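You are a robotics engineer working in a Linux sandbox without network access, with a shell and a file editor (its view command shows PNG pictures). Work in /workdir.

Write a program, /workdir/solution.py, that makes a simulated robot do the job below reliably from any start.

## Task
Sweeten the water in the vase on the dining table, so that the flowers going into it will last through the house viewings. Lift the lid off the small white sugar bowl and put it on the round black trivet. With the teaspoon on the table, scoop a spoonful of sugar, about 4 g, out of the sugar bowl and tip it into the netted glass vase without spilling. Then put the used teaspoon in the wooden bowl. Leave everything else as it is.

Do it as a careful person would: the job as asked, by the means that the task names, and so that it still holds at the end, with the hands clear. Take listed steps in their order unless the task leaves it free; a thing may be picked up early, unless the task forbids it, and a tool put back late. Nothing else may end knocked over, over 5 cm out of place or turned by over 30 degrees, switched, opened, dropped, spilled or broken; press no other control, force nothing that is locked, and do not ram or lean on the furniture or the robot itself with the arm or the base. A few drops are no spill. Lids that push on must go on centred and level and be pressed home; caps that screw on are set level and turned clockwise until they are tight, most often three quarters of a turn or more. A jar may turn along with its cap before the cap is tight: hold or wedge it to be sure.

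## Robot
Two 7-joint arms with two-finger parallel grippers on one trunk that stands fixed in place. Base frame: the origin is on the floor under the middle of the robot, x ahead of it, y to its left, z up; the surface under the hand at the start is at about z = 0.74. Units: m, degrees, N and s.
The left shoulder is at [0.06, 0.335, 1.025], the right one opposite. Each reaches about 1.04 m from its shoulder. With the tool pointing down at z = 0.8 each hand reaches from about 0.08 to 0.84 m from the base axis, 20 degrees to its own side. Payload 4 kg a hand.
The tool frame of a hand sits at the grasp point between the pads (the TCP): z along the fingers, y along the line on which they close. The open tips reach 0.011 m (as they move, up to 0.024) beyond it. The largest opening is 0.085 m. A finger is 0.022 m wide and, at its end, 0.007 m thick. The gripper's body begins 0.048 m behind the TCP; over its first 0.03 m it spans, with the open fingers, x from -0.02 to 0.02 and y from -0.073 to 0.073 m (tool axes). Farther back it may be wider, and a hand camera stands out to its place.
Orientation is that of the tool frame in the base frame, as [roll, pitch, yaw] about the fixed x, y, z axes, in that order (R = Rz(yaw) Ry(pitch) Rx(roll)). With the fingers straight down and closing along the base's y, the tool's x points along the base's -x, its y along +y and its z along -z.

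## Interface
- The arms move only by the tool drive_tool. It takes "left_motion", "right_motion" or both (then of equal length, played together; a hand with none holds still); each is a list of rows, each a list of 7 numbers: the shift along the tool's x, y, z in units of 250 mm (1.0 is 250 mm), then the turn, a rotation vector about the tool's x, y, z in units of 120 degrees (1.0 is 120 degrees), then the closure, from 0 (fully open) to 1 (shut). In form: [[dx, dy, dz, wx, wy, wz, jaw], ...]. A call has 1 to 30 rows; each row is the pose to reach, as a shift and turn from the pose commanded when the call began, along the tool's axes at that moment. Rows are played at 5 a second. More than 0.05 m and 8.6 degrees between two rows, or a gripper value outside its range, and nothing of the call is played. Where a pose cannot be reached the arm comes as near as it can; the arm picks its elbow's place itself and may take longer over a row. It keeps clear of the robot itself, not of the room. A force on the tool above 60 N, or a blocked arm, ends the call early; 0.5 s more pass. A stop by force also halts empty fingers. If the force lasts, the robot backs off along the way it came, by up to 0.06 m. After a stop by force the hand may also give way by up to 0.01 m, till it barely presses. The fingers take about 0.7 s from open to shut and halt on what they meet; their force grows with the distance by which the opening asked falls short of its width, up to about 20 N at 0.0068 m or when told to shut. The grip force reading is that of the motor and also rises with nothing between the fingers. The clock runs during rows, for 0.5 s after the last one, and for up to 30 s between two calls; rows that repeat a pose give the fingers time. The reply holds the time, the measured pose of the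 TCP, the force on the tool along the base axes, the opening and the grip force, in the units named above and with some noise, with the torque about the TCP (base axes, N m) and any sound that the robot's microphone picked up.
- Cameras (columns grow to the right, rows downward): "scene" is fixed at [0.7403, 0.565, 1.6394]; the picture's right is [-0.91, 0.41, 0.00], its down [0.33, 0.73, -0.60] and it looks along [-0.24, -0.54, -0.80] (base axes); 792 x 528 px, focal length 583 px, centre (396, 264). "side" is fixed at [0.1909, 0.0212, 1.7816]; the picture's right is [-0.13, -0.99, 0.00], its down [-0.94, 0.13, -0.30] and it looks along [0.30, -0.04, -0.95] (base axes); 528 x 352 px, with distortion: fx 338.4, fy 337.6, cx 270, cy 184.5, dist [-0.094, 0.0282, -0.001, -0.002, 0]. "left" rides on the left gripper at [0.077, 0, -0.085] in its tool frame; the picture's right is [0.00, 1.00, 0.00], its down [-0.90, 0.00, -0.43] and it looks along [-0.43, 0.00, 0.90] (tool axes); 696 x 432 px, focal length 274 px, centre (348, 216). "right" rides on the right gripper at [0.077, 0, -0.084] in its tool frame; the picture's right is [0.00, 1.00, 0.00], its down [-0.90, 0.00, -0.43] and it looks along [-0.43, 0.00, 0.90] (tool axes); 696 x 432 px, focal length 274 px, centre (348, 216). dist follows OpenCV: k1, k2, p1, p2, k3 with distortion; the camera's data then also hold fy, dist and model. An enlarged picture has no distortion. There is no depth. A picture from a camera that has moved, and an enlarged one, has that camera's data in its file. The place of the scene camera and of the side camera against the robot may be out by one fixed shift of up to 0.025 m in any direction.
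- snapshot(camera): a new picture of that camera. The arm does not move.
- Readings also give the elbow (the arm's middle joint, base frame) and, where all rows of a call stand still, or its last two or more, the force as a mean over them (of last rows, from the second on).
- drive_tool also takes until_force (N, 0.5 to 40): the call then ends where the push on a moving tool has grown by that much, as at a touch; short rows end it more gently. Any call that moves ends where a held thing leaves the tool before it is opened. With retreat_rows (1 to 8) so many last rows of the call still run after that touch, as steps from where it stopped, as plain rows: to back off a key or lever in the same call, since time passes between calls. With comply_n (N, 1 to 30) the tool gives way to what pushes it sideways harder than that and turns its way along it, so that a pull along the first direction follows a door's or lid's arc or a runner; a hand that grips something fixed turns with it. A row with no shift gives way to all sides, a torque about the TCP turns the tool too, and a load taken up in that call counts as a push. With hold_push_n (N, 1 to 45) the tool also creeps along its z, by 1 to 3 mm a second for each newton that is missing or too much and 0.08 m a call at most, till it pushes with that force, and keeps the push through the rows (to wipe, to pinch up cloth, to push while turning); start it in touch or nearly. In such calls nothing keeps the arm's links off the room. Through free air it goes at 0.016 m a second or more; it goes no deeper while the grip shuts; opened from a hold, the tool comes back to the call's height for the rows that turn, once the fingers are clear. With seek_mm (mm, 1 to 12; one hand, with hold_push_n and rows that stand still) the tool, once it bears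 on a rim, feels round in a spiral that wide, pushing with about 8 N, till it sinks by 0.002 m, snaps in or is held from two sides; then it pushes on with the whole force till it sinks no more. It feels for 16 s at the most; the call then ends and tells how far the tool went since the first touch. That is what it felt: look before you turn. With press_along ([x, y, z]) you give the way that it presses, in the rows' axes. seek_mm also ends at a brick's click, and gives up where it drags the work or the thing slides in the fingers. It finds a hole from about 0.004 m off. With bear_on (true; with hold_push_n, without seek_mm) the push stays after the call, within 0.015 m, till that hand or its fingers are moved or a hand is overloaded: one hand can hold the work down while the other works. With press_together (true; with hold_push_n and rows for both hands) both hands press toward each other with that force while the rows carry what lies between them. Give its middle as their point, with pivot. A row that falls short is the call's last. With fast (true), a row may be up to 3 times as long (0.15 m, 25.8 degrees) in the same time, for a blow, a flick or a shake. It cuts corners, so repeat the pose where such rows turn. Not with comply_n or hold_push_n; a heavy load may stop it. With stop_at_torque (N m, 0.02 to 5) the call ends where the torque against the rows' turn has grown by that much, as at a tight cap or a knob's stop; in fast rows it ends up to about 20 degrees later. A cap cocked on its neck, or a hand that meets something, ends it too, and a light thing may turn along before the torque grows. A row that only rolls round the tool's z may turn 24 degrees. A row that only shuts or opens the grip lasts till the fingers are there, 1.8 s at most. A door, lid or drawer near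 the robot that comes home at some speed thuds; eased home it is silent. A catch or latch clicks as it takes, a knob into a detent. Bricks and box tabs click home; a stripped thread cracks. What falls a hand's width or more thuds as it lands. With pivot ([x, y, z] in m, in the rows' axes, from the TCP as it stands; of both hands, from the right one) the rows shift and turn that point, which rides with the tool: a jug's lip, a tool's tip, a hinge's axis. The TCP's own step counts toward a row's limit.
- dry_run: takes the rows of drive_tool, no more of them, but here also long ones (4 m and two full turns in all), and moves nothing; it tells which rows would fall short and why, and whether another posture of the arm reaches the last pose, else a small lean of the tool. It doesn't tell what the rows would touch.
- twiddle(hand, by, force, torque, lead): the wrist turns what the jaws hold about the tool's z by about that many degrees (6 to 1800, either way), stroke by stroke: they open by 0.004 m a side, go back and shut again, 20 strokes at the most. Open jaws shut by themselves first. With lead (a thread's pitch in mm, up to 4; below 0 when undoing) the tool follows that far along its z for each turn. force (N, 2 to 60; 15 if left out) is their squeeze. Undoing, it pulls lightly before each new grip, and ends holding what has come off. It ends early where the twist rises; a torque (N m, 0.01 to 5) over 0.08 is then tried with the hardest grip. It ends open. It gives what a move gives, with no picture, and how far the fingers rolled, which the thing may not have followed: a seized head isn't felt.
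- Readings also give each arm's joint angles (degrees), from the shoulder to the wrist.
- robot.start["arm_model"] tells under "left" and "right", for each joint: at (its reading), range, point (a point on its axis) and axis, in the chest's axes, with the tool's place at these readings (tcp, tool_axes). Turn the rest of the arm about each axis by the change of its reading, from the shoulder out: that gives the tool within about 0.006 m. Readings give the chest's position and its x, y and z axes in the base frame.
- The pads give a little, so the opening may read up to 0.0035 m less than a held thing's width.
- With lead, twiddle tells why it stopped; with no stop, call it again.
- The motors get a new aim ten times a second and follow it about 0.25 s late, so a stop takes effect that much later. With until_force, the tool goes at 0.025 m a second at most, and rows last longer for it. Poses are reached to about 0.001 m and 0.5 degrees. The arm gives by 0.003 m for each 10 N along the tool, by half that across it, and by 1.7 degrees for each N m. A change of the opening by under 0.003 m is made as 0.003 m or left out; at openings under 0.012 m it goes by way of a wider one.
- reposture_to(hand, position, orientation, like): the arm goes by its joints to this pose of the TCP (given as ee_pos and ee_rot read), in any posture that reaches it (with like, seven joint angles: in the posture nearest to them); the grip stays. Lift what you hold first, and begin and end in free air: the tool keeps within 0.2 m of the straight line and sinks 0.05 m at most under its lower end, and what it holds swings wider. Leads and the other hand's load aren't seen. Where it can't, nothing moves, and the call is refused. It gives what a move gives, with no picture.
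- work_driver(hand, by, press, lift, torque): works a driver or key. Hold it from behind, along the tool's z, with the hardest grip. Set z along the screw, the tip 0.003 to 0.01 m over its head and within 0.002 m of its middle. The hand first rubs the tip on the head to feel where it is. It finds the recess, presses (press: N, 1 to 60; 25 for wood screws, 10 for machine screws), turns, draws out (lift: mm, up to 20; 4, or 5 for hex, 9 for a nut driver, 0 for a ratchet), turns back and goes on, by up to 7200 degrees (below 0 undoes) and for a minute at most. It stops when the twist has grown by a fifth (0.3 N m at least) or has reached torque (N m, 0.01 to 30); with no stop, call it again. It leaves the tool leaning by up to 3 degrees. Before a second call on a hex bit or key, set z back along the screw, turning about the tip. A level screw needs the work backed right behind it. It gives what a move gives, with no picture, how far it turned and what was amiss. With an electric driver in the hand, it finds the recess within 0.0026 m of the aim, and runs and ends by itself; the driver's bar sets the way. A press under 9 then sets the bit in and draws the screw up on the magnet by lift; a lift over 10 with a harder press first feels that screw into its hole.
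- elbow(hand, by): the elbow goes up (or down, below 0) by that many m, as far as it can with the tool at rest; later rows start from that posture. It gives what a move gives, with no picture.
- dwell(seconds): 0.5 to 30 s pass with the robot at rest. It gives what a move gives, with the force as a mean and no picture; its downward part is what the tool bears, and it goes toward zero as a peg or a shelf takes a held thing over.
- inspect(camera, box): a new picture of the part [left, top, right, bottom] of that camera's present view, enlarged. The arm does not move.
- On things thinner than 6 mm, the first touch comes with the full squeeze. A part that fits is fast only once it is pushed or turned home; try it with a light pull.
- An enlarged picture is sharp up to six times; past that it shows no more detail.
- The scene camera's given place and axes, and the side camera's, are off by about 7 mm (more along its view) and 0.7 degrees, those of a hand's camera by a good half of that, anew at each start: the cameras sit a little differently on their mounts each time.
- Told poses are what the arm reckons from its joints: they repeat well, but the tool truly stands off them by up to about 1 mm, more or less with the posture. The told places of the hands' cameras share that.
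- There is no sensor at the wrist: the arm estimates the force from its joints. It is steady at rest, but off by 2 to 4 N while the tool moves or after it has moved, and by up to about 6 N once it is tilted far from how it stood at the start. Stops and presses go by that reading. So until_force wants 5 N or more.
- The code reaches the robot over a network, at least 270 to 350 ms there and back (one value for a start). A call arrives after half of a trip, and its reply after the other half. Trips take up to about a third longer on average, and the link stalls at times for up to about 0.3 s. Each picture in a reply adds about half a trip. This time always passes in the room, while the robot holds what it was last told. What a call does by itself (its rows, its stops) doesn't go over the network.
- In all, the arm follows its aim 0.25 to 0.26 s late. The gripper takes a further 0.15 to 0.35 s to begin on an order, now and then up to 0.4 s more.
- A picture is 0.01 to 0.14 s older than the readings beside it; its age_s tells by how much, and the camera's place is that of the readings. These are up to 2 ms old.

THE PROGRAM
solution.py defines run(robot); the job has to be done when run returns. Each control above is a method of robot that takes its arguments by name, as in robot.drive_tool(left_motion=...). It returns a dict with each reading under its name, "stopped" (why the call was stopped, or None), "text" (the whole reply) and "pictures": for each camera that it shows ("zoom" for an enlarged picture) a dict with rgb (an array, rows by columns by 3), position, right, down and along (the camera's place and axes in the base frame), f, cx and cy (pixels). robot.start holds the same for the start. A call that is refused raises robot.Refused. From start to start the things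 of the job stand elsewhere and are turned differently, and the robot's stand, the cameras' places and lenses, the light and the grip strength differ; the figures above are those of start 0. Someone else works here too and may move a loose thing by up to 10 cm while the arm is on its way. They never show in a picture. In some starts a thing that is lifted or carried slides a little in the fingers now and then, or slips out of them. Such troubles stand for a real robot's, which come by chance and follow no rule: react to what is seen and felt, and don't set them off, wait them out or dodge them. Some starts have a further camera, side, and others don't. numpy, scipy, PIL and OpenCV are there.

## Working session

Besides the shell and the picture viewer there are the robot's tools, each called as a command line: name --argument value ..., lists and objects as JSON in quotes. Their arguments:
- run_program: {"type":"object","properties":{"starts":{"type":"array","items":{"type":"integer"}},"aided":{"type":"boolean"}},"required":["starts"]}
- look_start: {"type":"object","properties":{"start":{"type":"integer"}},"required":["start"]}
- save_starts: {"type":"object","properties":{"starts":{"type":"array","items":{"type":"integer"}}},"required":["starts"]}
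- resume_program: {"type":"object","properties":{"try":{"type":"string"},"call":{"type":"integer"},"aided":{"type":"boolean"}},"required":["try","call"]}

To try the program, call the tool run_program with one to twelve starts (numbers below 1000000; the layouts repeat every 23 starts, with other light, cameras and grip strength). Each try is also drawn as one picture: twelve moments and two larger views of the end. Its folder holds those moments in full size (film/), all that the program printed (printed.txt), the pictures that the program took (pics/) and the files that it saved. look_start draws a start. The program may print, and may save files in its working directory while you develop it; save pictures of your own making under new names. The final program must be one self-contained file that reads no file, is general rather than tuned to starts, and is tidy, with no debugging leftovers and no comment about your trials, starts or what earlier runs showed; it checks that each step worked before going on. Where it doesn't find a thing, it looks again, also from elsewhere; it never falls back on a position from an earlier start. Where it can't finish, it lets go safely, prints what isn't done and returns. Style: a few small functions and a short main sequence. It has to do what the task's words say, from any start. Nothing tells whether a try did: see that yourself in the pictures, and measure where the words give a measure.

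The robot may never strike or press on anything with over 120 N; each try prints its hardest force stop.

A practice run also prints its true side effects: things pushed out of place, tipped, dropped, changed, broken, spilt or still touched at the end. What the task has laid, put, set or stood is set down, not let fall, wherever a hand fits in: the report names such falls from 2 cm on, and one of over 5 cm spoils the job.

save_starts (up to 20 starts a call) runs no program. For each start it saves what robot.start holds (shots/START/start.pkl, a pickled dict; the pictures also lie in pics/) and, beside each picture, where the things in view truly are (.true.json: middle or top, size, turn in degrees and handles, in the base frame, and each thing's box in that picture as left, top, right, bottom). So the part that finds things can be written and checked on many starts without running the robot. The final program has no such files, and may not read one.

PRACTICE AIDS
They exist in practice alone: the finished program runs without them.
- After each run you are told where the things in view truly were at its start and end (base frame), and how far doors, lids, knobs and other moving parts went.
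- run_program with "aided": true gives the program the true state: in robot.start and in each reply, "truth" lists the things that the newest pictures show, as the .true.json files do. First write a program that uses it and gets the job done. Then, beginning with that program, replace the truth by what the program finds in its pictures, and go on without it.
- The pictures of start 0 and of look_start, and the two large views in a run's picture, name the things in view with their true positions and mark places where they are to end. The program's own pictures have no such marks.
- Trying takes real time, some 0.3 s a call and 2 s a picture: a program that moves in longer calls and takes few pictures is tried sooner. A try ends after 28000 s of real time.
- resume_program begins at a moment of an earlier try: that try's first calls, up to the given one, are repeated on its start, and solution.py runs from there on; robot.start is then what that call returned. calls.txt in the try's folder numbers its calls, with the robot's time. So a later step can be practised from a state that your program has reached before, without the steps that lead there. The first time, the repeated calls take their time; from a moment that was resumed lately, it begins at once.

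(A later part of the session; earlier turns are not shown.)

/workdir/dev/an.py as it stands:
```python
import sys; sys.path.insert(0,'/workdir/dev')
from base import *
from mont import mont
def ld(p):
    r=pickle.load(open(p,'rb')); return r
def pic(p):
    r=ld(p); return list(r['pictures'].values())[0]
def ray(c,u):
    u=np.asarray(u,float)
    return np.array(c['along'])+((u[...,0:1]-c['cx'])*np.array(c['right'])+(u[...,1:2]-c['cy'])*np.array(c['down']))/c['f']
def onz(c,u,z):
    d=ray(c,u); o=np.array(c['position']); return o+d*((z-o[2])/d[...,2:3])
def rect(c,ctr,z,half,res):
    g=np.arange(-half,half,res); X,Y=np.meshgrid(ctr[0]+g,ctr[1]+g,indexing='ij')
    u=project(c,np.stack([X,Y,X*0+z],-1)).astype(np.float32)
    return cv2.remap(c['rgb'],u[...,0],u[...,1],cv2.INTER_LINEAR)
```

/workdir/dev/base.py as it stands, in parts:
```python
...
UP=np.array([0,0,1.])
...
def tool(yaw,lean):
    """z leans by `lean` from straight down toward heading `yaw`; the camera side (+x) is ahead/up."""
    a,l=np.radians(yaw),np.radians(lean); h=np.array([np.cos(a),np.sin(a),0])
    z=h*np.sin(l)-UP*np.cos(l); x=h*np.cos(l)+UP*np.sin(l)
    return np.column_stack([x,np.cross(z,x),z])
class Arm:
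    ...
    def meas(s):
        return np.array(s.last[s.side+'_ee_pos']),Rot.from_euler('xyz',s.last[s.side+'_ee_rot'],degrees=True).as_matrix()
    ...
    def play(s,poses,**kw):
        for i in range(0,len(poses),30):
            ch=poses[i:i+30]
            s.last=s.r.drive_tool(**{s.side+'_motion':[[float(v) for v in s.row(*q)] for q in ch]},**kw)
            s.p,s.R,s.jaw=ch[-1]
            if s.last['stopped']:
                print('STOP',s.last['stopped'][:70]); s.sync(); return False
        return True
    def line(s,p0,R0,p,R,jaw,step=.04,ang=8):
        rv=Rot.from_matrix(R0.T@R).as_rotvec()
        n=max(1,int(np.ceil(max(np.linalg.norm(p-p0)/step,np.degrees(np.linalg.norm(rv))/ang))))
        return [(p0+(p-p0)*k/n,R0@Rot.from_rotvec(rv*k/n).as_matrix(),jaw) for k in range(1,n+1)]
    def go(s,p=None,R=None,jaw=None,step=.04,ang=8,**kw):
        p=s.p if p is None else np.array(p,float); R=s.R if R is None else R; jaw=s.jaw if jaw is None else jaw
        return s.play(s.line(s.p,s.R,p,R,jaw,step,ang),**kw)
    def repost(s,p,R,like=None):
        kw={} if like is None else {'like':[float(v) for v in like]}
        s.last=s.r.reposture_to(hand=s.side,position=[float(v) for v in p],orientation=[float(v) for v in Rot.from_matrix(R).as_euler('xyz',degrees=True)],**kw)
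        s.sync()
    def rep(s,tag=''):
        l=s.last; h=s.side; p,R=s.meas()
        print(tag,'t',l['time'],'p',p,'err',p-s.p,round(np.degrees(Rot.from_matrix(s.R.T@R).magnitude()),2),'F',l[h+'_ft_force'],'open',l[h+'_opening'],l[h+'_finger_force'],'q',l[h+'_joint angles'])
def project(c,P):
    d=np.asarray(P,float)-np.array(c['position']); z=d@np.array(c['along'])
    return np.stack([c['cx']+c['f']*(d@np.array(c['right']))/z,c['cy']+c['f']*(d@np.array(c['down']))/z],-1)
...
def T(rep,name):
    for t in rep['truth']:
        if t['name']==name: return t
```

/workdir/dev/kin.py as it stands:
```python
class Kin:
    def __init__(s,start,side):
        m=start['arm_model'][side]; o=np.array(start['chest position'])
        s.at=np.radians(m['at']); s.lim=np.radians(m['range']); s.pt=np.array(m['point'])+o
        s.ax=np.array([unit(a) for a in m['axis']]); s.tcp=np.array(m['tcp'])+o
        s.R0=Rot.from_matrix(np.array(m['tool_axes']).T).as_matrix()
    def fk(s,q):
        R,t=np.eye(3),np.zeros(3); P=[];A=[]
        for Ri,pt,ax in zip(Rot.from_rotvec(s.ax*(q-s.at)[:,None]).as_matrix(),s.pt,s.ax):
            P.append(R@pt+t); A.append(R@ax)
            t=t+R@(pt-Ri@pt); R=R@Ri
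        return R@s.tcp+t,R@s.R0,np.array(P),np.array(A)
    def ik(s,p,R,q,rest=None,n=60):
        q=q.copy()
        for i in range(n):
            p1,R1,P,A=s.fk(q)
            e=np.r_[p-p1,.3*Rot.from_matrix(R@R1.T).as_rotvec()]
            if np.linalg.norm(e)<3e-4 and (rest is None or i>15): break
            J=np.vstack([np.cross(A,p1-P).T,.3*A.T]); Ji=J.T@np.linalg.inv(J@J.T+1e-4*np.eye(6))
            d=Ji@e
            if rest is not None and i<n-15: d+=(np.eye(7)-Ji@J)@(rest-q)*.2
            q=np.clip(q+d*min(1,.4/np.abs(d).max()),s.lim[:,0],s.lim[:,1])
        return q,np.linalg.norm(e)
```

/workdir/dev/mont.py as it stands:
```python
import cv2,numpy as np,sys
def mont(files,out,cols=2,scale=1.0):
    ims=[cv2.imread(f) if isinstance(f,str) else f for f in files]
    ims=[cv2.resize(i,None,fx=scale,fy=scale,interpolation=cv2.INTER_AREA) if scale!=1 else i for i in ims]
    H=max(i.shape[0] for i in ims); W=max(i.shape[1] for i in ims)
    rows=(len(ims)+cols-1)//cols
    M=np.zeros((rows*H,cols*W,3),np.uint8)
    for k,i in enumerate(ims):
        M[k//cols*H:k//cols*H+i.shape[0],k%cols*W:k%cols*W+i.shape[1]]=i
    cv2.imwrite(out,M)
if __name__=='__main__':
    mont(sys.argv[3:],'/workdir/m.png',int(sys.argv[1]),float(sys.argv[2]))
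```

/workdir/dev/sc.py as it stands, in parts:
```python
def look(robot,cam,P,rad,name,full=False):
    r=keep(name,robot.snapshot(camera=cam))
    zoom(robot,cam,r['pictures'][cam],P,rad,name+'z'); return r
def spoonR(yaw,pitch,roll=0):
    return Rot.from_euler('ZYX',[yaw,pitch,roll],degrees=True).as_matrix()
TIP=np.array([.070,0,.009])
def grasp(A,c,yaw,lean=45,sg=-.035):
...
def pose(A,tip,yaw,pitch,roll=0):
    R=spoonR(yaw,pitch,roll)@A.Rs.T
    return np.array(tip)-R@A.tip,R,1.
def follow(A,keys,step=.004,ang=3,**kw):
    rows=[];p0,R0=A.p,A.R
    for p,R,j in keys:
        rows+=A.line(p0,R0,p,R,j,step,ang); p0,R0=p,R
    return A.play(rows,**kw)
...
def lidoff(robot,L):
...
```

run_program --starts '[21]' --aided true

```text
start 21: the program ran to its end; ended at 61 s after 32 calls; force stops 0; side effects: tea spoon is still touched; picture: runs/014_start21/film.png
truly, at the start (base frame, m): sugar bowl lid middle [0.68, 0.0, 0.816], turned -90.0 degrees; trivet middle [0.67, 0.27, 0.749], turned -90.0 degrees; teaspoon middle [0.706, -0.281, 0.747], turned 86.0 degrees; sugar bowl middle [0.68, 0.0, 0.772], turned -90.0 degrees; netted glass vase middle [0.896, -0.058, 0.839], turned 2.0 degrees; wooden bowl middle [0.43, -0.053, 0.798], turned -140.0 degrees; checked place mat middle [0.411, 0.084, 0.741], its own corners [[0.262, 0.311, 0.742], [0.264, -0.131, 0.742], [0.556, -0.138, 0.742], [0.555, 0.304, 0.742]], 100% lying open; salt shaker middle [0.5, 0.45, 0.784], turned -90.0 degrees
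truly, at the end (base frame, m): sugar bowl lid middle [0.67, 0.271, 0.776], turned -90.0 degrees; trivet middle [0.67, 0.27, 0.749], turned -90.0 degrees; teaspoon middle [0.673, -0.014, 0.806], turned 59.0 degrees; sugar bowl middle [0.681, 0.001, 0.773], turned -90.0 degrees; netted glass vase middle [0.896, -0.058, 0.839], turned 2.0 degrees; wooden bowl middle [0.43, -0.053, 0.798], turned -140.0 degrees; checked place mat middle [0.411, 0.084, 0.741], its own corners [[0.262, 0.311, 0.742], [0.264, -0.131, 0.742], [0.556, -0.138, 0.742], [0.555, 0.304, 0.742]], 100% lying open; salt shaker middle [0.5, 0.45, 0.784], turned -90.0 degrees
STOP stopped in row 5 (left hand): the force on the tool changed by as much
STOP stopped in row 7 (right hand): the force on the tool changed by as muc
[ 0.0477 -0.0005  0.1089]
over tip 0.015 0.8185 F [1.2, 0.6, 0.6] dsp [0.2 0.3 0.8] 40 bowl [0.68, 0.0, 0.772] 0
floor tip 0.0019 0.7503 F [-0.2, -1.3, 0.4] dsp [-0.2 -0.2 -0.4] 64 bowl [0.68, 0.0, 0.772] 0
floor tip 0.0021 0.7492 F [0.0, -1.2, 0.8] dsp [-0.4 -0.3  0.7] 64 bowl [0.68, 0.0, 0.772] 0
floor tip 0.0021 0.7477 F [-1.6, -1.8, 0.8] dsp [-0.4  0.7  0.2] 64 bowl [0.68, 0.0, 0.772] 0
floor tip 0.0022 0.7462 F [-1.4, -1.6, 1.1] dsp [0.7 0.5 0.7] 62 bowl [0.68, 0.0, 0.772] 0
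a tip 0.0218 0.7556 F [1.8, -0.1, 0.0] dsp [0.9 0.6 1. ] 48 bowl [0.68, 0.0, 0.772] 0
wall756 tip 0.024 0.7556 F [1.2, 0.2, -0.7] dsp [0.6 1.  1.6] 44 bowl [0.68, 0.0, 0.772] 0
wall756 tip 0.0261 0.7547 F [1.6, -1.0, 0.1] dsp [0.1 0.8 1.4] 44 bowl [0.68, 0.0, 0.772] 0
wall756 tip 0.0281 0.7552 F [0.8, -0.4, -0.3] dsp [0.4 0.5 0.9] 44 bowl [0.68, 0.0, 0.772] 0
wall756 tip 0.0303 0.7551 F [1.9, -1.2, 0.1] dsp [0.8 0.3 1. ] 44 bowl [0.68, 0.0, 0.772] 0
wall756 tip 0.0312 0.7555 F [0.4, -1.6, 0.8] dsp [0.9 0.7 1.6] 44 bowl [0.68, 0.0, 0.773] 0
wall756 tip 0.0333 0.756 F [-1.0, -2.7, 3.1] dsp [0.7 1.  1.1] 43 bowl [0.681, 0.002, 0.773] 0
```

```bash
cd /workdir
grep snapshot runs/014_start21/calls.txt; python3 - <<'E'
import sys; sys.path.insert(0,'/workdir/dev')
from an import *
exec(open('dev/sc.py').read())
ims=[]
for n,half in [('cz',1),('bz',0)]:
    r=ld(f'runs/009_start0/{n}.pkl'); c=r['pictures']['zoom']
    p=np.array(r['right_ee_pos']); R=Rot.from_euler('xyz',r['right_ee_rot'],degrees=True).as_matrix()
    Rs=R@tool(0,60).T; tip=p+R@[0.0474,-0.0004,0.1095]
    s=np.arange(-.06,.08,.0001); h=np.arange(.028,-.008,-.0001); S,H=np.meshgrid(s,h)
    P=tip+(np.stack([S,S*0,H],-1)-TIP)@Rs.T
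    u=project(c,P).astype(np.float32); im=cv2.remap(c['rgb'],u[...,0],u[...,1],cv2.INTER_CUBIC)[...,::-1].copy()
    for k in range(0,1400,100): cv2.line(im,(k,0),(k,360),(0,255,0),1); cv2.putText(im,str(k//10-60),(k+2,12),0,.4,(0,0,255))
    for k in range(30,360,50): cv2.line(im,(0,k),(1400,k),(0,255,0),1); cv2.putText(im,str((280-k)//10),(2,k),0,.4,(0,0,255))
    ims.append(im)
mont(ims,'m.png',1)
E
```

```text
20 43.5 s snapshotTraceback (most recent call last):
  File "<stdin>", line 7, in <module>
KeyError: 'right_ee_pos'
```

View /workdir/m.png

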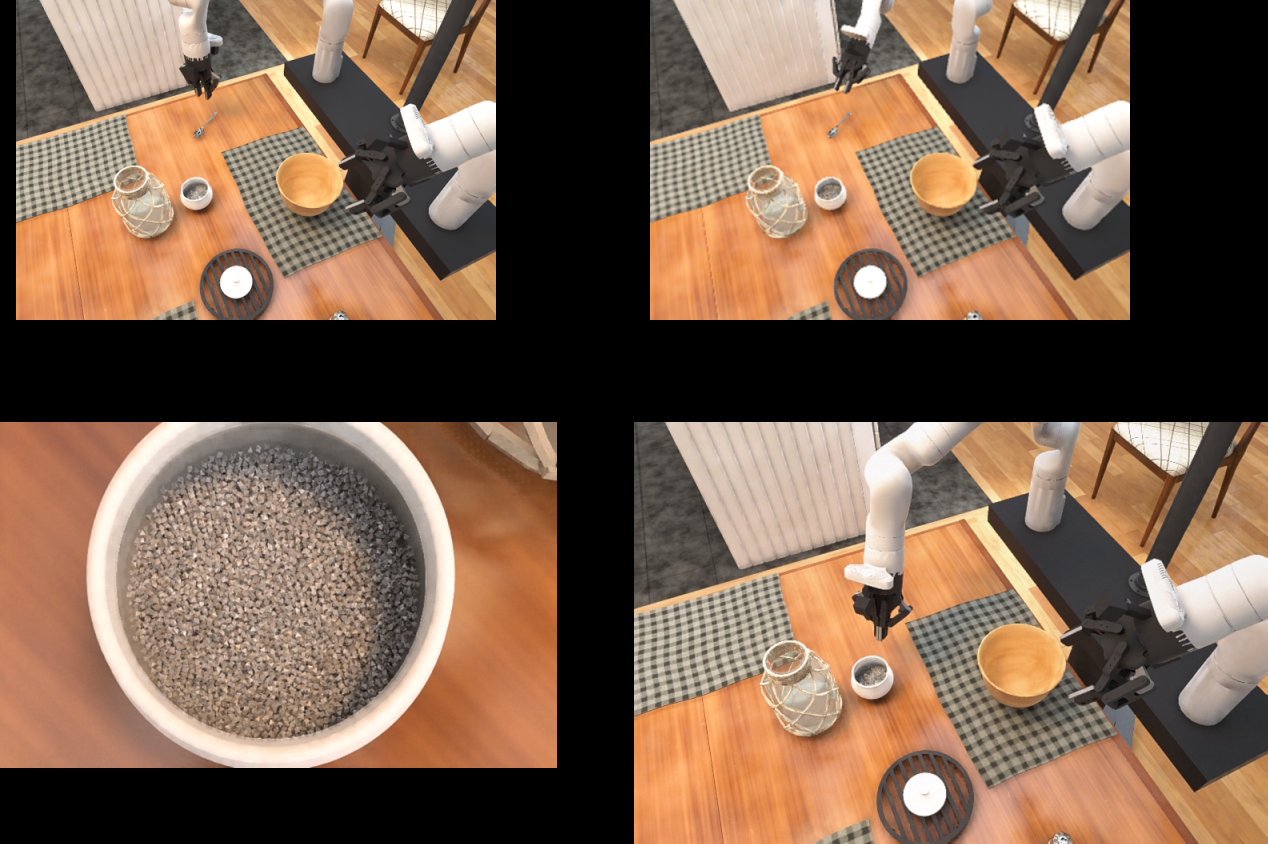

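```bash
cd /workdir; python3 - <<'E'
import sys; sys.path.insert(0,'/workdir/dev')
from an import *
exec(open('dev/sc.py').read())
print(ld('runs/009_start0/b.pkl').keys())
ims=[]
for n,half in [('cz',1),('bz',0)]:
    r=ld(f'runs/009_start0/{n}.pkl'); c=r['pictures']['zoom']
    Rs=spoonR(20,-4); tip=np.array([.72,-.03,1.05])+[-.001,-.0007,.0004]
    s=np.arange(-.06,.08,.0001); h=np.arange(.028,-.008,-.0001); S,H=np.meshgrid(s,h)
    P=tip+(np.stack([S,S*0,H],-1)-TIP)@Rs.T
    u=project(c,P).astype(np.float32); im=cv2.remap(c['rgb'],u[...,0],u[...,1],cv2.INTER_CUBIC)[...,::-1].copy()
    for k in range(0,1400,100): cv2.line(im,(k,0),(k,360),(0,255,0),1); cv2.putText(im,str(k//10-60),(k+2,12),0,.4,(0,0,255))
    for k in range(30,360,50): cv2.line(im,(0,k),(1400,k),(0,255,0),1); cv2.putText(im,str((280-k)//10),(2,k),0,.4,(0,0,255))
    ims.append(im)
mont(ims,'m.png',1)
E
```

```text
dict_keys(['stopped', 'text', 'taken', 'truth', 'pictures'])
```

View /workdir/m.png

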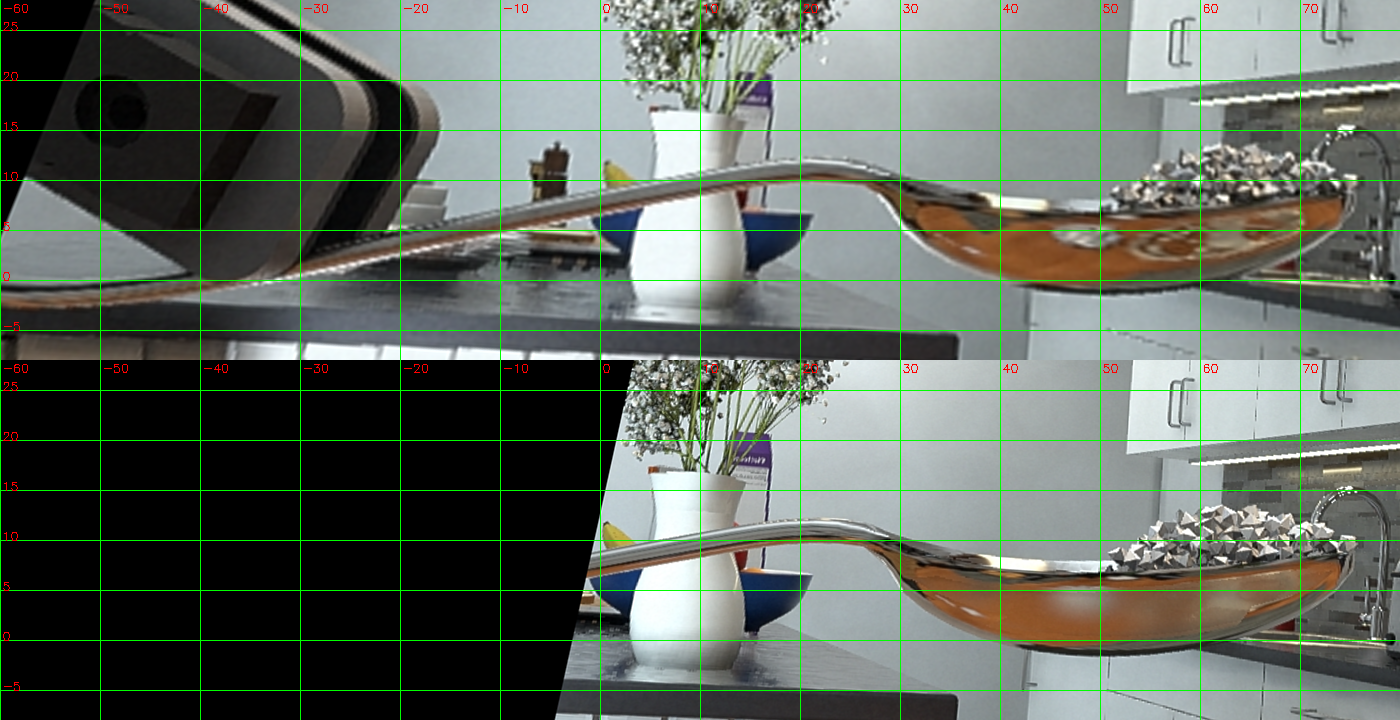

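```bash
cd /workdir
cat > dev/p11.py <<'E'
def run(robot):
    L=Arm(robot,'left'); A=Arm(robot,'right'); A.rep=lambda *a:None
    lidoff(robot,L); A.last=L.last
    def st(tag):
        t=T(A.last,'teaspoon'); p,R=A.meas(); tip=p+R@A.tip; c=tip-R@A.Rs@[.07,0,.002]; d=np.round(A.Rs.T@R.T@(np.array(t['centre'])-c)*1000,0).astype(int)
        return f"{tag} {d[0]},{d[2]} t{t['tilt']}; "
    for i in range(5):
        t=T(A.last,'teaspoon'); grasp(A,t['centre'],t['yaw'],60,-.026)
        b=np.array([*T(A.last,'sugar bowl')['centre'][:2],0]); yaw=65; h=np.array([np.cos(np.radians(yaw)),np.sin(np.radians(yaw)),0])
        K=lambda r,z,ph: pose(A,b+h*r+UP*z,yaw,ph)
        ok=A.go(A.p+[0,0,.1],step=.02); o=st('lift')
        for n in range(3):
            for tag,keys,s,a in [('over',[K(.015,.85,20),K(.015,.82,40)],.03,7),('dig',[K(.008,.79,48),K(-.003,.77,58),K(.008,.753,56),K(.022,.755,47),K(.030,.762,38),K(.031,.775,29)],.004,3),
                ('out',[K(.029,.79,16),K(.027,.805,4),K(.025,.82,-4)],.004,3),('hover',[K(.015,.83,-4),K(.025,.82,-4)]*3,.002,3),('up',[K(.02,.96,-4)],.01,3),('high',[K(.0,.97,-4),K(.02,.96,-4)]*2,.003,3),('down',[K(.02,.82,-4)],.01,3),('dump',[K(.01,.80,45),K(0,.785,62),K(.015,.83,40)],.01,6)]:
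                if not ok: break
                ok=follow(A,keys,s,a); o+=st(tag)
            o+='\n'
        print(o)
        t=T(A.last,'teaspoon')
        if ok or t['centre'][2]>.76: break
        A.go(A.p+[0,0,.1],jaw=.7)
E
sed -i "s/print('STOP',s.last\['stopped'\]\[:70\])/('changed' in s.last['stopped']) or print('STOP',s.last['stopped'][:70])/" dev/base.py
cat dev/base.py dev/sc.py dev/p11.py > solution.py
```

```text
(no output)
```

run_program --starts '[10,33,11]' --aided true

```text
start 10: the program ran to its end; ended at 199 s after 62 calls; force stops 0; side effects: tea spoon is still touched; picture: runs/015_start10/film.png
truly, at the start (base frame, m): sugar bowl lid middle [0.68, -0.1, 0.816], turned -90.0 degrees; trivet middle [0.67, 0.17, 0.749], turned -90.0 degrees; teaspoon middle [0.682, -0.443, 0.747], turned 11.0 degrees; sugar bowl middle [0.68, -0.1, 0.772], turned -90.0 degrees; netted glass vase middle [0.951, -0.132, 0.839], turned -44.0 degrees; wooden bowl middle [0.419, -0.175, 0.798], turned 177.0 degrees; checked place mat middle [0.411, -0.016, 0.741], its own corners [[0.263, 0.211, 0.742], [0.264, -0.231, 0.742], [0.556, -0.238, 0.742], [0.555, 0.204, 0.742]], 100% lying open; salt shaker middle [0.5, 0.35, 0.784], turned -90.0 degrees
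truly, at the end (base frame, m): sugar bowl lid middle [0.67, 0.17, 0.776], turned -90.0 degrees; trivet middle [0.67, 0.17, 0.749], turned -90.0 degrees; teaspoon middle [0.659, -0.137, 0.871], turned 78.0 degrees; sugar bowl middle [0.68, -0.1, 0.772], turned -90.0 degrees; netted glass vase middle [0.951, -0.132, 0.839], turned -44.0 degrees; wooden bowl middle [0.419, -0.175, 0.798], turned 177.0 degrees; checked place mat middle [0.411, -0.016, 0.741], its own corners [[0.263, 0.211, 0.742], [0.264, -0.231, 0.742], [0.556, -0.238, 0.742], [0.555, 0.204, 0.742]], 100% lying open; salt shaker middle [0.5, 0.35, 0.784], turned -90.0 degrees
STOP stopped in row 4 (right hand): the held thing left the tool; the comma
lift -3,-65 t4; 



STOP stopped in row 4 (right hand): the held thing left the tool; the comma
lift -2,-61 t18; 



lift 0,0 t16; over 0,0 t43; dig 0,0 t35; out 0,0 t20; hover 0,0 t20; up 1,0 t20; high 0,0 t21; down 1,0 t21; dump 1,-3 t98; 
over 0,-3 t98; dig 0,-1 t96; out 1,0 t90; hover 1,1 t90; up 1,-2 t91; high 2,-2 t91; down 2,-2 t91; dump 1,-3 t98; 
over 1,-3 t98; dig 1,-1 t96; out 1,-6 t92; hover 1,-6 t92; up 0,-6 t92; high 1,-6 t93; down 1,-6 t93; dump 0,-4 t98;

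start 33: the program ran to its end; ended at 174 s after 48 calls; force stops 0; side effects: tea spoon is still touched; picture: runs/015_start33/film.png
truly, at the start (base frame, m): sugar bowl lid middle [0.68, -0.1, 0.816], turned -90.0 degrees; trivet middle [0.67, 0.17, 0.749], turned -90.0 degrees; teaspoon middle [0.682, -0.443, 0.747], turned 11.0 degrees; sugar bowl middle [0.68, -0.1, 0.772], turned -90.0 degrees; netted glass vase middle [0.951, -0.132, 0.839], turned -44.0 degrees; wooden bowl middle [0.419, -0.175, 0.798], turned 177.0 degrees; checked place mat middle [0.411, -0.016, 0.741], its own corners [[0.263, 0.211, 0.742], [0.264, -0.231, 0.742], [0.556, -0.238, 0.742], [0.555, 0.204, 0.742]], 100% lying open; salt shaker middle [0.5, 0.35, 0.784], turned -90.0 degrees
truly, at the end (base frame, m): sugar bowl lid middle [0.669, 0.171, 0.776], turned -95.0 degrees; trivet middle [0.67, 0.17, 0.749], turned -90.0 degrees; teaspoon middle [0.654, -0.154, 0.887], turned 65.0 degrees; sugar bowl middle [0.68, -0.101, 0.772], turned -91.0 degrees; netted glass vase middle [0.951, -0.132, 0.839], turned -44.0 degrees; wooden bowl middle [0.419, -0.175, 0.798], turned 177.0 degrees; checked place mat middle [0.411, -0.016, 0.741], its own corners [[0.263, 0.211, 0.742], [0.264, -0.231, 0.742], [0.556, -0.238, 0.742], [0.555, 0.204, 0.742]], 100% lying open; salt shaker middle [0.5, 0.35, 0.784], turned -90.0 degrees
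lift 0,0 t0; over -3,-1 t43; dig -3,-1 t32; out -3,-1 t2; hover -8,-5 t7; up -9,-5 t7; high -8,-5 t7; down -9,-5 t7; dump -9,-5 t51; 
over -8,-4 t51; dig -12,-2 t31; out -11,-2 t3; hover -12,-2 t3; up -11,-2 t3; high -11,-2 t3; down -12,-2 t3; dump -17,-2 t45; 
over -20,-4 t48; dig -20,-2 t27; out -20,-2 t6; hover -20,-2 t6; up -22,-2 t5; high -22,-2 t5; down -22,-3 t5; dump -25,-3 t41;

start 11: the program ran to its end; ended at 176 s after 48 calls; force stops 0; side effects: tea spoon is still touched; picture: runs/015_start11/film.png
truly, at the start (base frame, m): sugar bowl lid middle [0.63, -0.25, 0.816], turned -90.0 degrees; trivet middle [0.62, 0.02, 0.749], turned -90.0 degrees; teaspoon middle [0.624, -0.418, 0.747], turned -11.0 degrees; sugar bowl middle [0.63, -0.25, 0.772], turned -90.0 degrees; netted glass vase middle [1.031, -0.27, 0.839], turned 44.0 degrees; wooden bowl middle [0.341, -0.113, 0.798], turned -71.0 degrees; salt shaker middle [0.45, 0.2, 0.784], turned -90.0 degrees
truly, at the end (base frame, m): sugar bowl lid middle [0.619, 0.02, 0.776], turned -87.0 degrees; trivet middle [0.62, 0.02, 0.749], turned -90.0 degrees; teaspoon middle [0.607, -0.298, 0.881], turned 65.0 degrees; sugar bowl middle [0.63, -0.25, 0.772], turned -90.0 degrees; netted glass vase middle [1.031, -0.27, 0.839], turned 44.0 degrees; wooden bowl middle [0.341, -0.113, 0.798], turned -71.0 degrees; checked place mat middle [0.361, -0.166, 0.741], its own corners [[0.212, 0.061, 0.742], [0.214, -0.381, 0.742], [0.506, -0.388, 0.742], [0.505, 0.054, 0.742]], 100% lying open; salt shaker middle [0.45, 0.2, 0.784], turned -90.0 degrees
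lift 0,0 t0; over -3,-1 t42; dig -5,0 t30; out -5,-1 t4; hover -5,-1 t3; up -5,0 t3; high -4,-1 t3; down -6,-1 t3; dump -5,0 t41; 
over -5,0 t41; dig -5,-1 t30; out -5,-1 t3; hover -7,-2 t2; up -7,-1 t2; high -8,-2 t2; down -8,-1 t2; dump -8,-2 t43; 
over -7,-1 t43; dig -10,-2 t33; out -10,-2 t2; hover -9,-2 t2; up -15,-4 t4; high -15,-3 t4; down -15,-3 t3; dump -15,-3 t45;
```

```bash
cd /workdir
cat >> dev/sc.py <<'E'
def faceR(side=1,slope=5):
    """tool axes in the spoon frame: z along the handle toward the bowl, y across its faces"""
    z=spoonR(0,-slope)@[1,0,0]; x=np.array([0,side,0.]); return np.column_stack([x,np.cross(z,x),z])
def handover(robot,A,L,where,yawh,side=1):
    for k in range(6):
        t=T(A.last,'teaspoon'); c=np.array([*t['centre'][:2],.74]); Rs=spoonR(t['yaw'],0); R=tool(t['yaw'],20)
        g=c+Rs@[0.0,0,.0015]-R@[-.011,0,.0238]
        if k==0: A.repost(g+[0,0,.15],R)
        A.go(g+[0,0,.03],R,jaw=.7)
        if np.linalg.norm(np.array(T(A.last,'teaspoon')['centre'][:2])-c[:2])>.003: continue
        A.go(g,step=.01); A.go(jaw=1)
        p,R=A.meas(); A.tip=R.T@(c+Rs@TIP-p); A.Rs=R.T@Rs
        if A.go(g+[0,0,.2],step=.02) and follow(A,[pose(A,where,yawh,0)],.03,7): break
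        A.go(A.p+[0,0,.05],jaw=.7)
    A.rep('offer'); t=T(A.last,'teaspoon'); print(t['centre'],t['yaw'],t['tilt'])
    Rs=spoonR(t['yaw'],0); o=np.array(t['centre'])-Rs@[0,0,.007]; R=Rs@faceR(side)
    g=o+Rs@[-.040,0,.0027]-R@[0,0,.0238]
    L.repost(g-R[:,2]*.07,R); L.go(jaw=.65); L.go(g,step=.01); L.rep('take'); L.go(jaw=1); L.rep('shut'); A.go(jaw=.6); A.go(A.p+[0,0,.1]); L.last=A.last
    t=T(A.last,'teaspoon'); print(t['centre'],t['yaw'],t['tilt'])
    p,R=L.meas(); L.tip=R.T@(o+Rs@TIP-p); L.Rs=R.T@Rs; print(L.tip)
E
cat > dev/p12.py <<'E'
def run(robot):
    L=Arm(robot,'left'); Rr=Arm(robot,'right')
    lidoff(robot,L); Rr.last=L.last
    b=np.array([*T(L.last,'sugar bowl')['centre'][:2],0])
    handover(robot,Rr,L,[.62,-.17,1.0],-70)
    look(robot,'right',L.p+L.R@L.tip*.5,.08,'a'); look(robot,'left',L.p+L.R@L.tip*.7,.04,'b')
    Rr.go([.55,-.5,1.15]); A=L
    def st(tag):
        t=T(A.last,'teaspoon'); p,R=A.meas(); tip=p+R@A.tip; c=tip-R@A.Rs@[.07,0,.002]; d=np.round(A.Rs.T@R.T@(np.array(t['centre'])-c)*1000,0).astype(int)
        return f"{tag} {d[0]},{d[1]},{d[2]} t{t['tilt']}; "
    yaw=-70; h=np.array([np.cos(np.radians(yaw)),np.sin(np.radians(yaw)),0])
    K=lambda r,z,ph: pose(A,b+h*r+UP*z,yaw,ph); ok=True; o=''
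    for n in range(3):
        for tag,keys,s,a in [('over',[K(.015,.88,30),K(.015,.82,40)],.03,7),('dig',[K(.008,.79,48),K(-.003,.77,58),K(.008,.753,56),K(.022,.755,47),K(.030,.762,38),K(.031,.775,29)],.004,3),
            ('out',[K(.029,.79,22),K(.025,.82,20),K(.025,.92,0)],.006,3),('hover',[K(.015,.93,-4),K(.025,.92,-4)]*3,.002,3),('up',[K(.02,1.0,-4)],.01,3),('high',[K(.0,1.01,-4),K(.02,1.0,-4)]*2,.003,3),('down',[K(.02,.92,0),K(.02,.82,20)],.01,3),('dump',[K(.01,.80,45),K(0,.785,62),K(.015,.83,40)],.01,6)]:
            if not ok: break
            ok=follow(A,keys,s,a); o+=st(tag)
        o+='\n'
    print(o)
E
cat dev/base.py dev/sc.py dev/p12.py > solution.py
```

```text
(no output)
```

run_program --starts '[33,11]' --aided true

```text
start 33: the program ran to its end; ended at 189 s after 59 calls; force stops 0; side effects: tea spoon is still touched; picture: runs/016_start33/film.png
truly, at the start (base frame, m): sugar bowl lid middle [0.68, -0.1, 0.816], turned -90.0 degrees; trivet middle [0.67, 0.17, 0.749], turned -90.0 degrees; teaspoon middle [0.682, -0.443, 0.747], turned 11.0 degrees; sugar bowl middle [0.68, -0.1, 0.772], turned -90.0 degrees; netted glass vase middle [0.951, -0.132, 0.839], turned -44.0 degrees; wooden bowl middle [0.419, -0.175, 0.798], turned 177.0 degrees; checked place mat middle [0.411, -0.016, 0.741], its own corners [[0.263, 0.211, 0.742], [0.264, -0.231, 0.742], [0.556, -0.238, 0.742], [0.555, 0.204, 0.742]], 100% lying open; salt shaker middle [0.5, 0.35, 0.784], turned -90.0 degrees
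truly, at the end (base frame, m): sugar bowl lid middle [0.671, 0.171, 0.776], turned -90.0 degrees; trivet middle [0.67, 0.17, 0.749], turned -90.0 degrees; teaspoon middle [0.663, -0.071, 0.874], turned -71.0 degrees; sugar bowl middle [0.68, -0.102, 0.772], turned -90.0 degrees; netted glass vase middle [0.951, -0.132, 0.839], turned -44.0 degrees; wooden bowl middle [0.419, -0.175, 0.798], turned 177.0 degrees; checked place mat middle [0.411, -0.016, 0.741], its own corners [[0.263, 0.211, 0.742], [0.264, -0.231, 0.742], [0.556, -0.238, 0.742], [0.555, 0.204, 0.742]], 100% lying open; salt shaker middle [0.5, 0.35, 0.784], turned -90.0 degrees
offer t 45.4 p [ 0.5968 -0.1062  1.0187] err [-0.0001  0.      0.    ] 0.27 F [-0.2, -1.4, 0.1] open 0.006 21.9 q [56.6, 52.4, 67.5, 53.5, -27.7, 92.8, -77.0]
[0.596, -0.103, 0.998] -71.0 3
take t 55.9 p [ 0.5748 -0.0432  0.9915] err [-0.0005 -0.0004 -0.0001] 0.1 F [2.7, 1.6, -3.4] open 0.0295 0.0 q [-11.5, 61.4, -33.6, 109.8, -111.3, 63.1, 89.1]
shut t 57.6 p [ 0.575  -0.043   0.9911] err [-0.0003 -0.0002 -0.0005] 0.33 F [2.1, 0.4, -2.2] open 0.0036 19.5 q [-11.5, 61.1, -33.5, 109.9, -111.5, 62.9, 89.0]
[0.596, -0.102, 1.0] -71.0 2
[ 0.0007 -0.0033  0.1339]
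over 0,0,2 t38; dig -1,0,2 t27; out 3,-4,3 t4; hover 2,-3,3 t8; up 2,-3,3 t8; high 3,-3,3 t8; down 3,-3,3 t16; dump 3,-4,4 t36; 
over 2,-3,4 t36; dig 2,-3,3 t26; out 2,-4,4 t4; hover 2,-4,3 t8; up 3,-3,3 t8; high 3,-4,3 t8; down 3,-4,3 t16; dump 2,-4,4 t36; 
over 2,-4,3 t36; dig 3,-4,3 t25; out 2,-3,3 t4; hover 4,-6,4 t9; up 5,-5,4 t9; high 5,-6,4 t9; down 5,-5,5 t15; dump 5,-6,5 t35;

start 11: the program ran to its end; ended at 125 s after 43 calls; force stops 0; side effects: tea spoon is still touched; something was spilt; picture: runs/016_start11/film.png
truly, at the start (base frame, m): sugar bowl lid middle [0.63, -0.25, 0.816], turned -90.0 degrees; trivet middle [0.62, 0.02, 0.749], turned -90.0 degrees; teaspoon middle [0.624, -0.418, 0.747], turned -11.0 degrees; sugar bowl middle [0.63, -0.25, 0.772], turned -90.0 degrees; netted glass vase middle [1.031, -0.27, 0.839], turned 44.0 degrees; wooden bowl middle [0.341, -0.113, 0.798], turned -71.0 degrees; salt shaker middle [0.45, 0.2, 0.784], turned -90.0 degrees
truly, at the end (base frame, m): sugar bowl lid middle [0.619, 0.019, 0.776], turned -88.0 degrees; trivet middle [0.62, 0.02, 0.749], turned -90.0 degrees; teaspoon middle [0.611, -0.203, 0.946], turned -71.0 degrees; sugar bowl middle [0.631, -0.255, 0.772], turned -90.0 degrees; netted glass vase middle [1.031, -0.27, 0.839], turned 44.0 degrees; wooden bowl middle [0.341, -0.113, 0.798], turned -71.0 degrees; checked place mat middle [0.361, -0.166, 0.741], its own corners [[0.212, 0.061, 0.742], [0.214, -0.381, 0.742], [0.506, -0.388, 0.742], [0.505, 0.054, 0.742]], 100% lying open; salt shaker middle [0.45, 0.2, 0.784], turned -90.0 degrees
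offer t 47.6 p [ 0.5974 -0.1054  1.0176] err [ 0.0001  0.0004 -0.0011] 0.19 F [-2.3, 0.9, -0.6] open 0.006 32.0 q [22.8, 44.7, -25.3, 52.0, 36.2, 94.2, -112.6]
[0.596, -0.103, 0.997] -71.0 5
take t 58.3 p [ 0.5748 -0.0427  0.9905] err [-0.0005  0.0001 -0.0001] 0.3 F [-1.3, -4.3, 2.0] open 0.0304 0.1 q [1.4, 56.0, -13.9, 110.5, -116.4, 78.3, 82.8]
shut t 59.9 p [ 0.5752 -0.0431  0.9901] err [-0.0001 -0.0003 -0.0005] 0.46 F [-1.4, -5.0, 2.9] open 0.0032 29.1 q [1.5, 55.9, -13.8, 110.5, -116.5, 78.0, 82.7]
[0.596, -0.102, 0.999] -71.0 3
[ 0.     -0.0029  0.1338]
STOP stopped in row 7 (left hand): the arm was blocked (forearm on somethin
over 1,-2,3 t36; dig 2,-2,3 t25; out 2,-2,4 t5; hover 2,-2,3 t8; up 1,-2,4 t8; high 1,-2,4 t8; down 4,-5,5 t15; dump 4,-5,5 t35; 
over 4,-5,5 t35; dig 4,-5,5 t24; out 4,-4,5 t5; hover 5,-5,5 t11;
```

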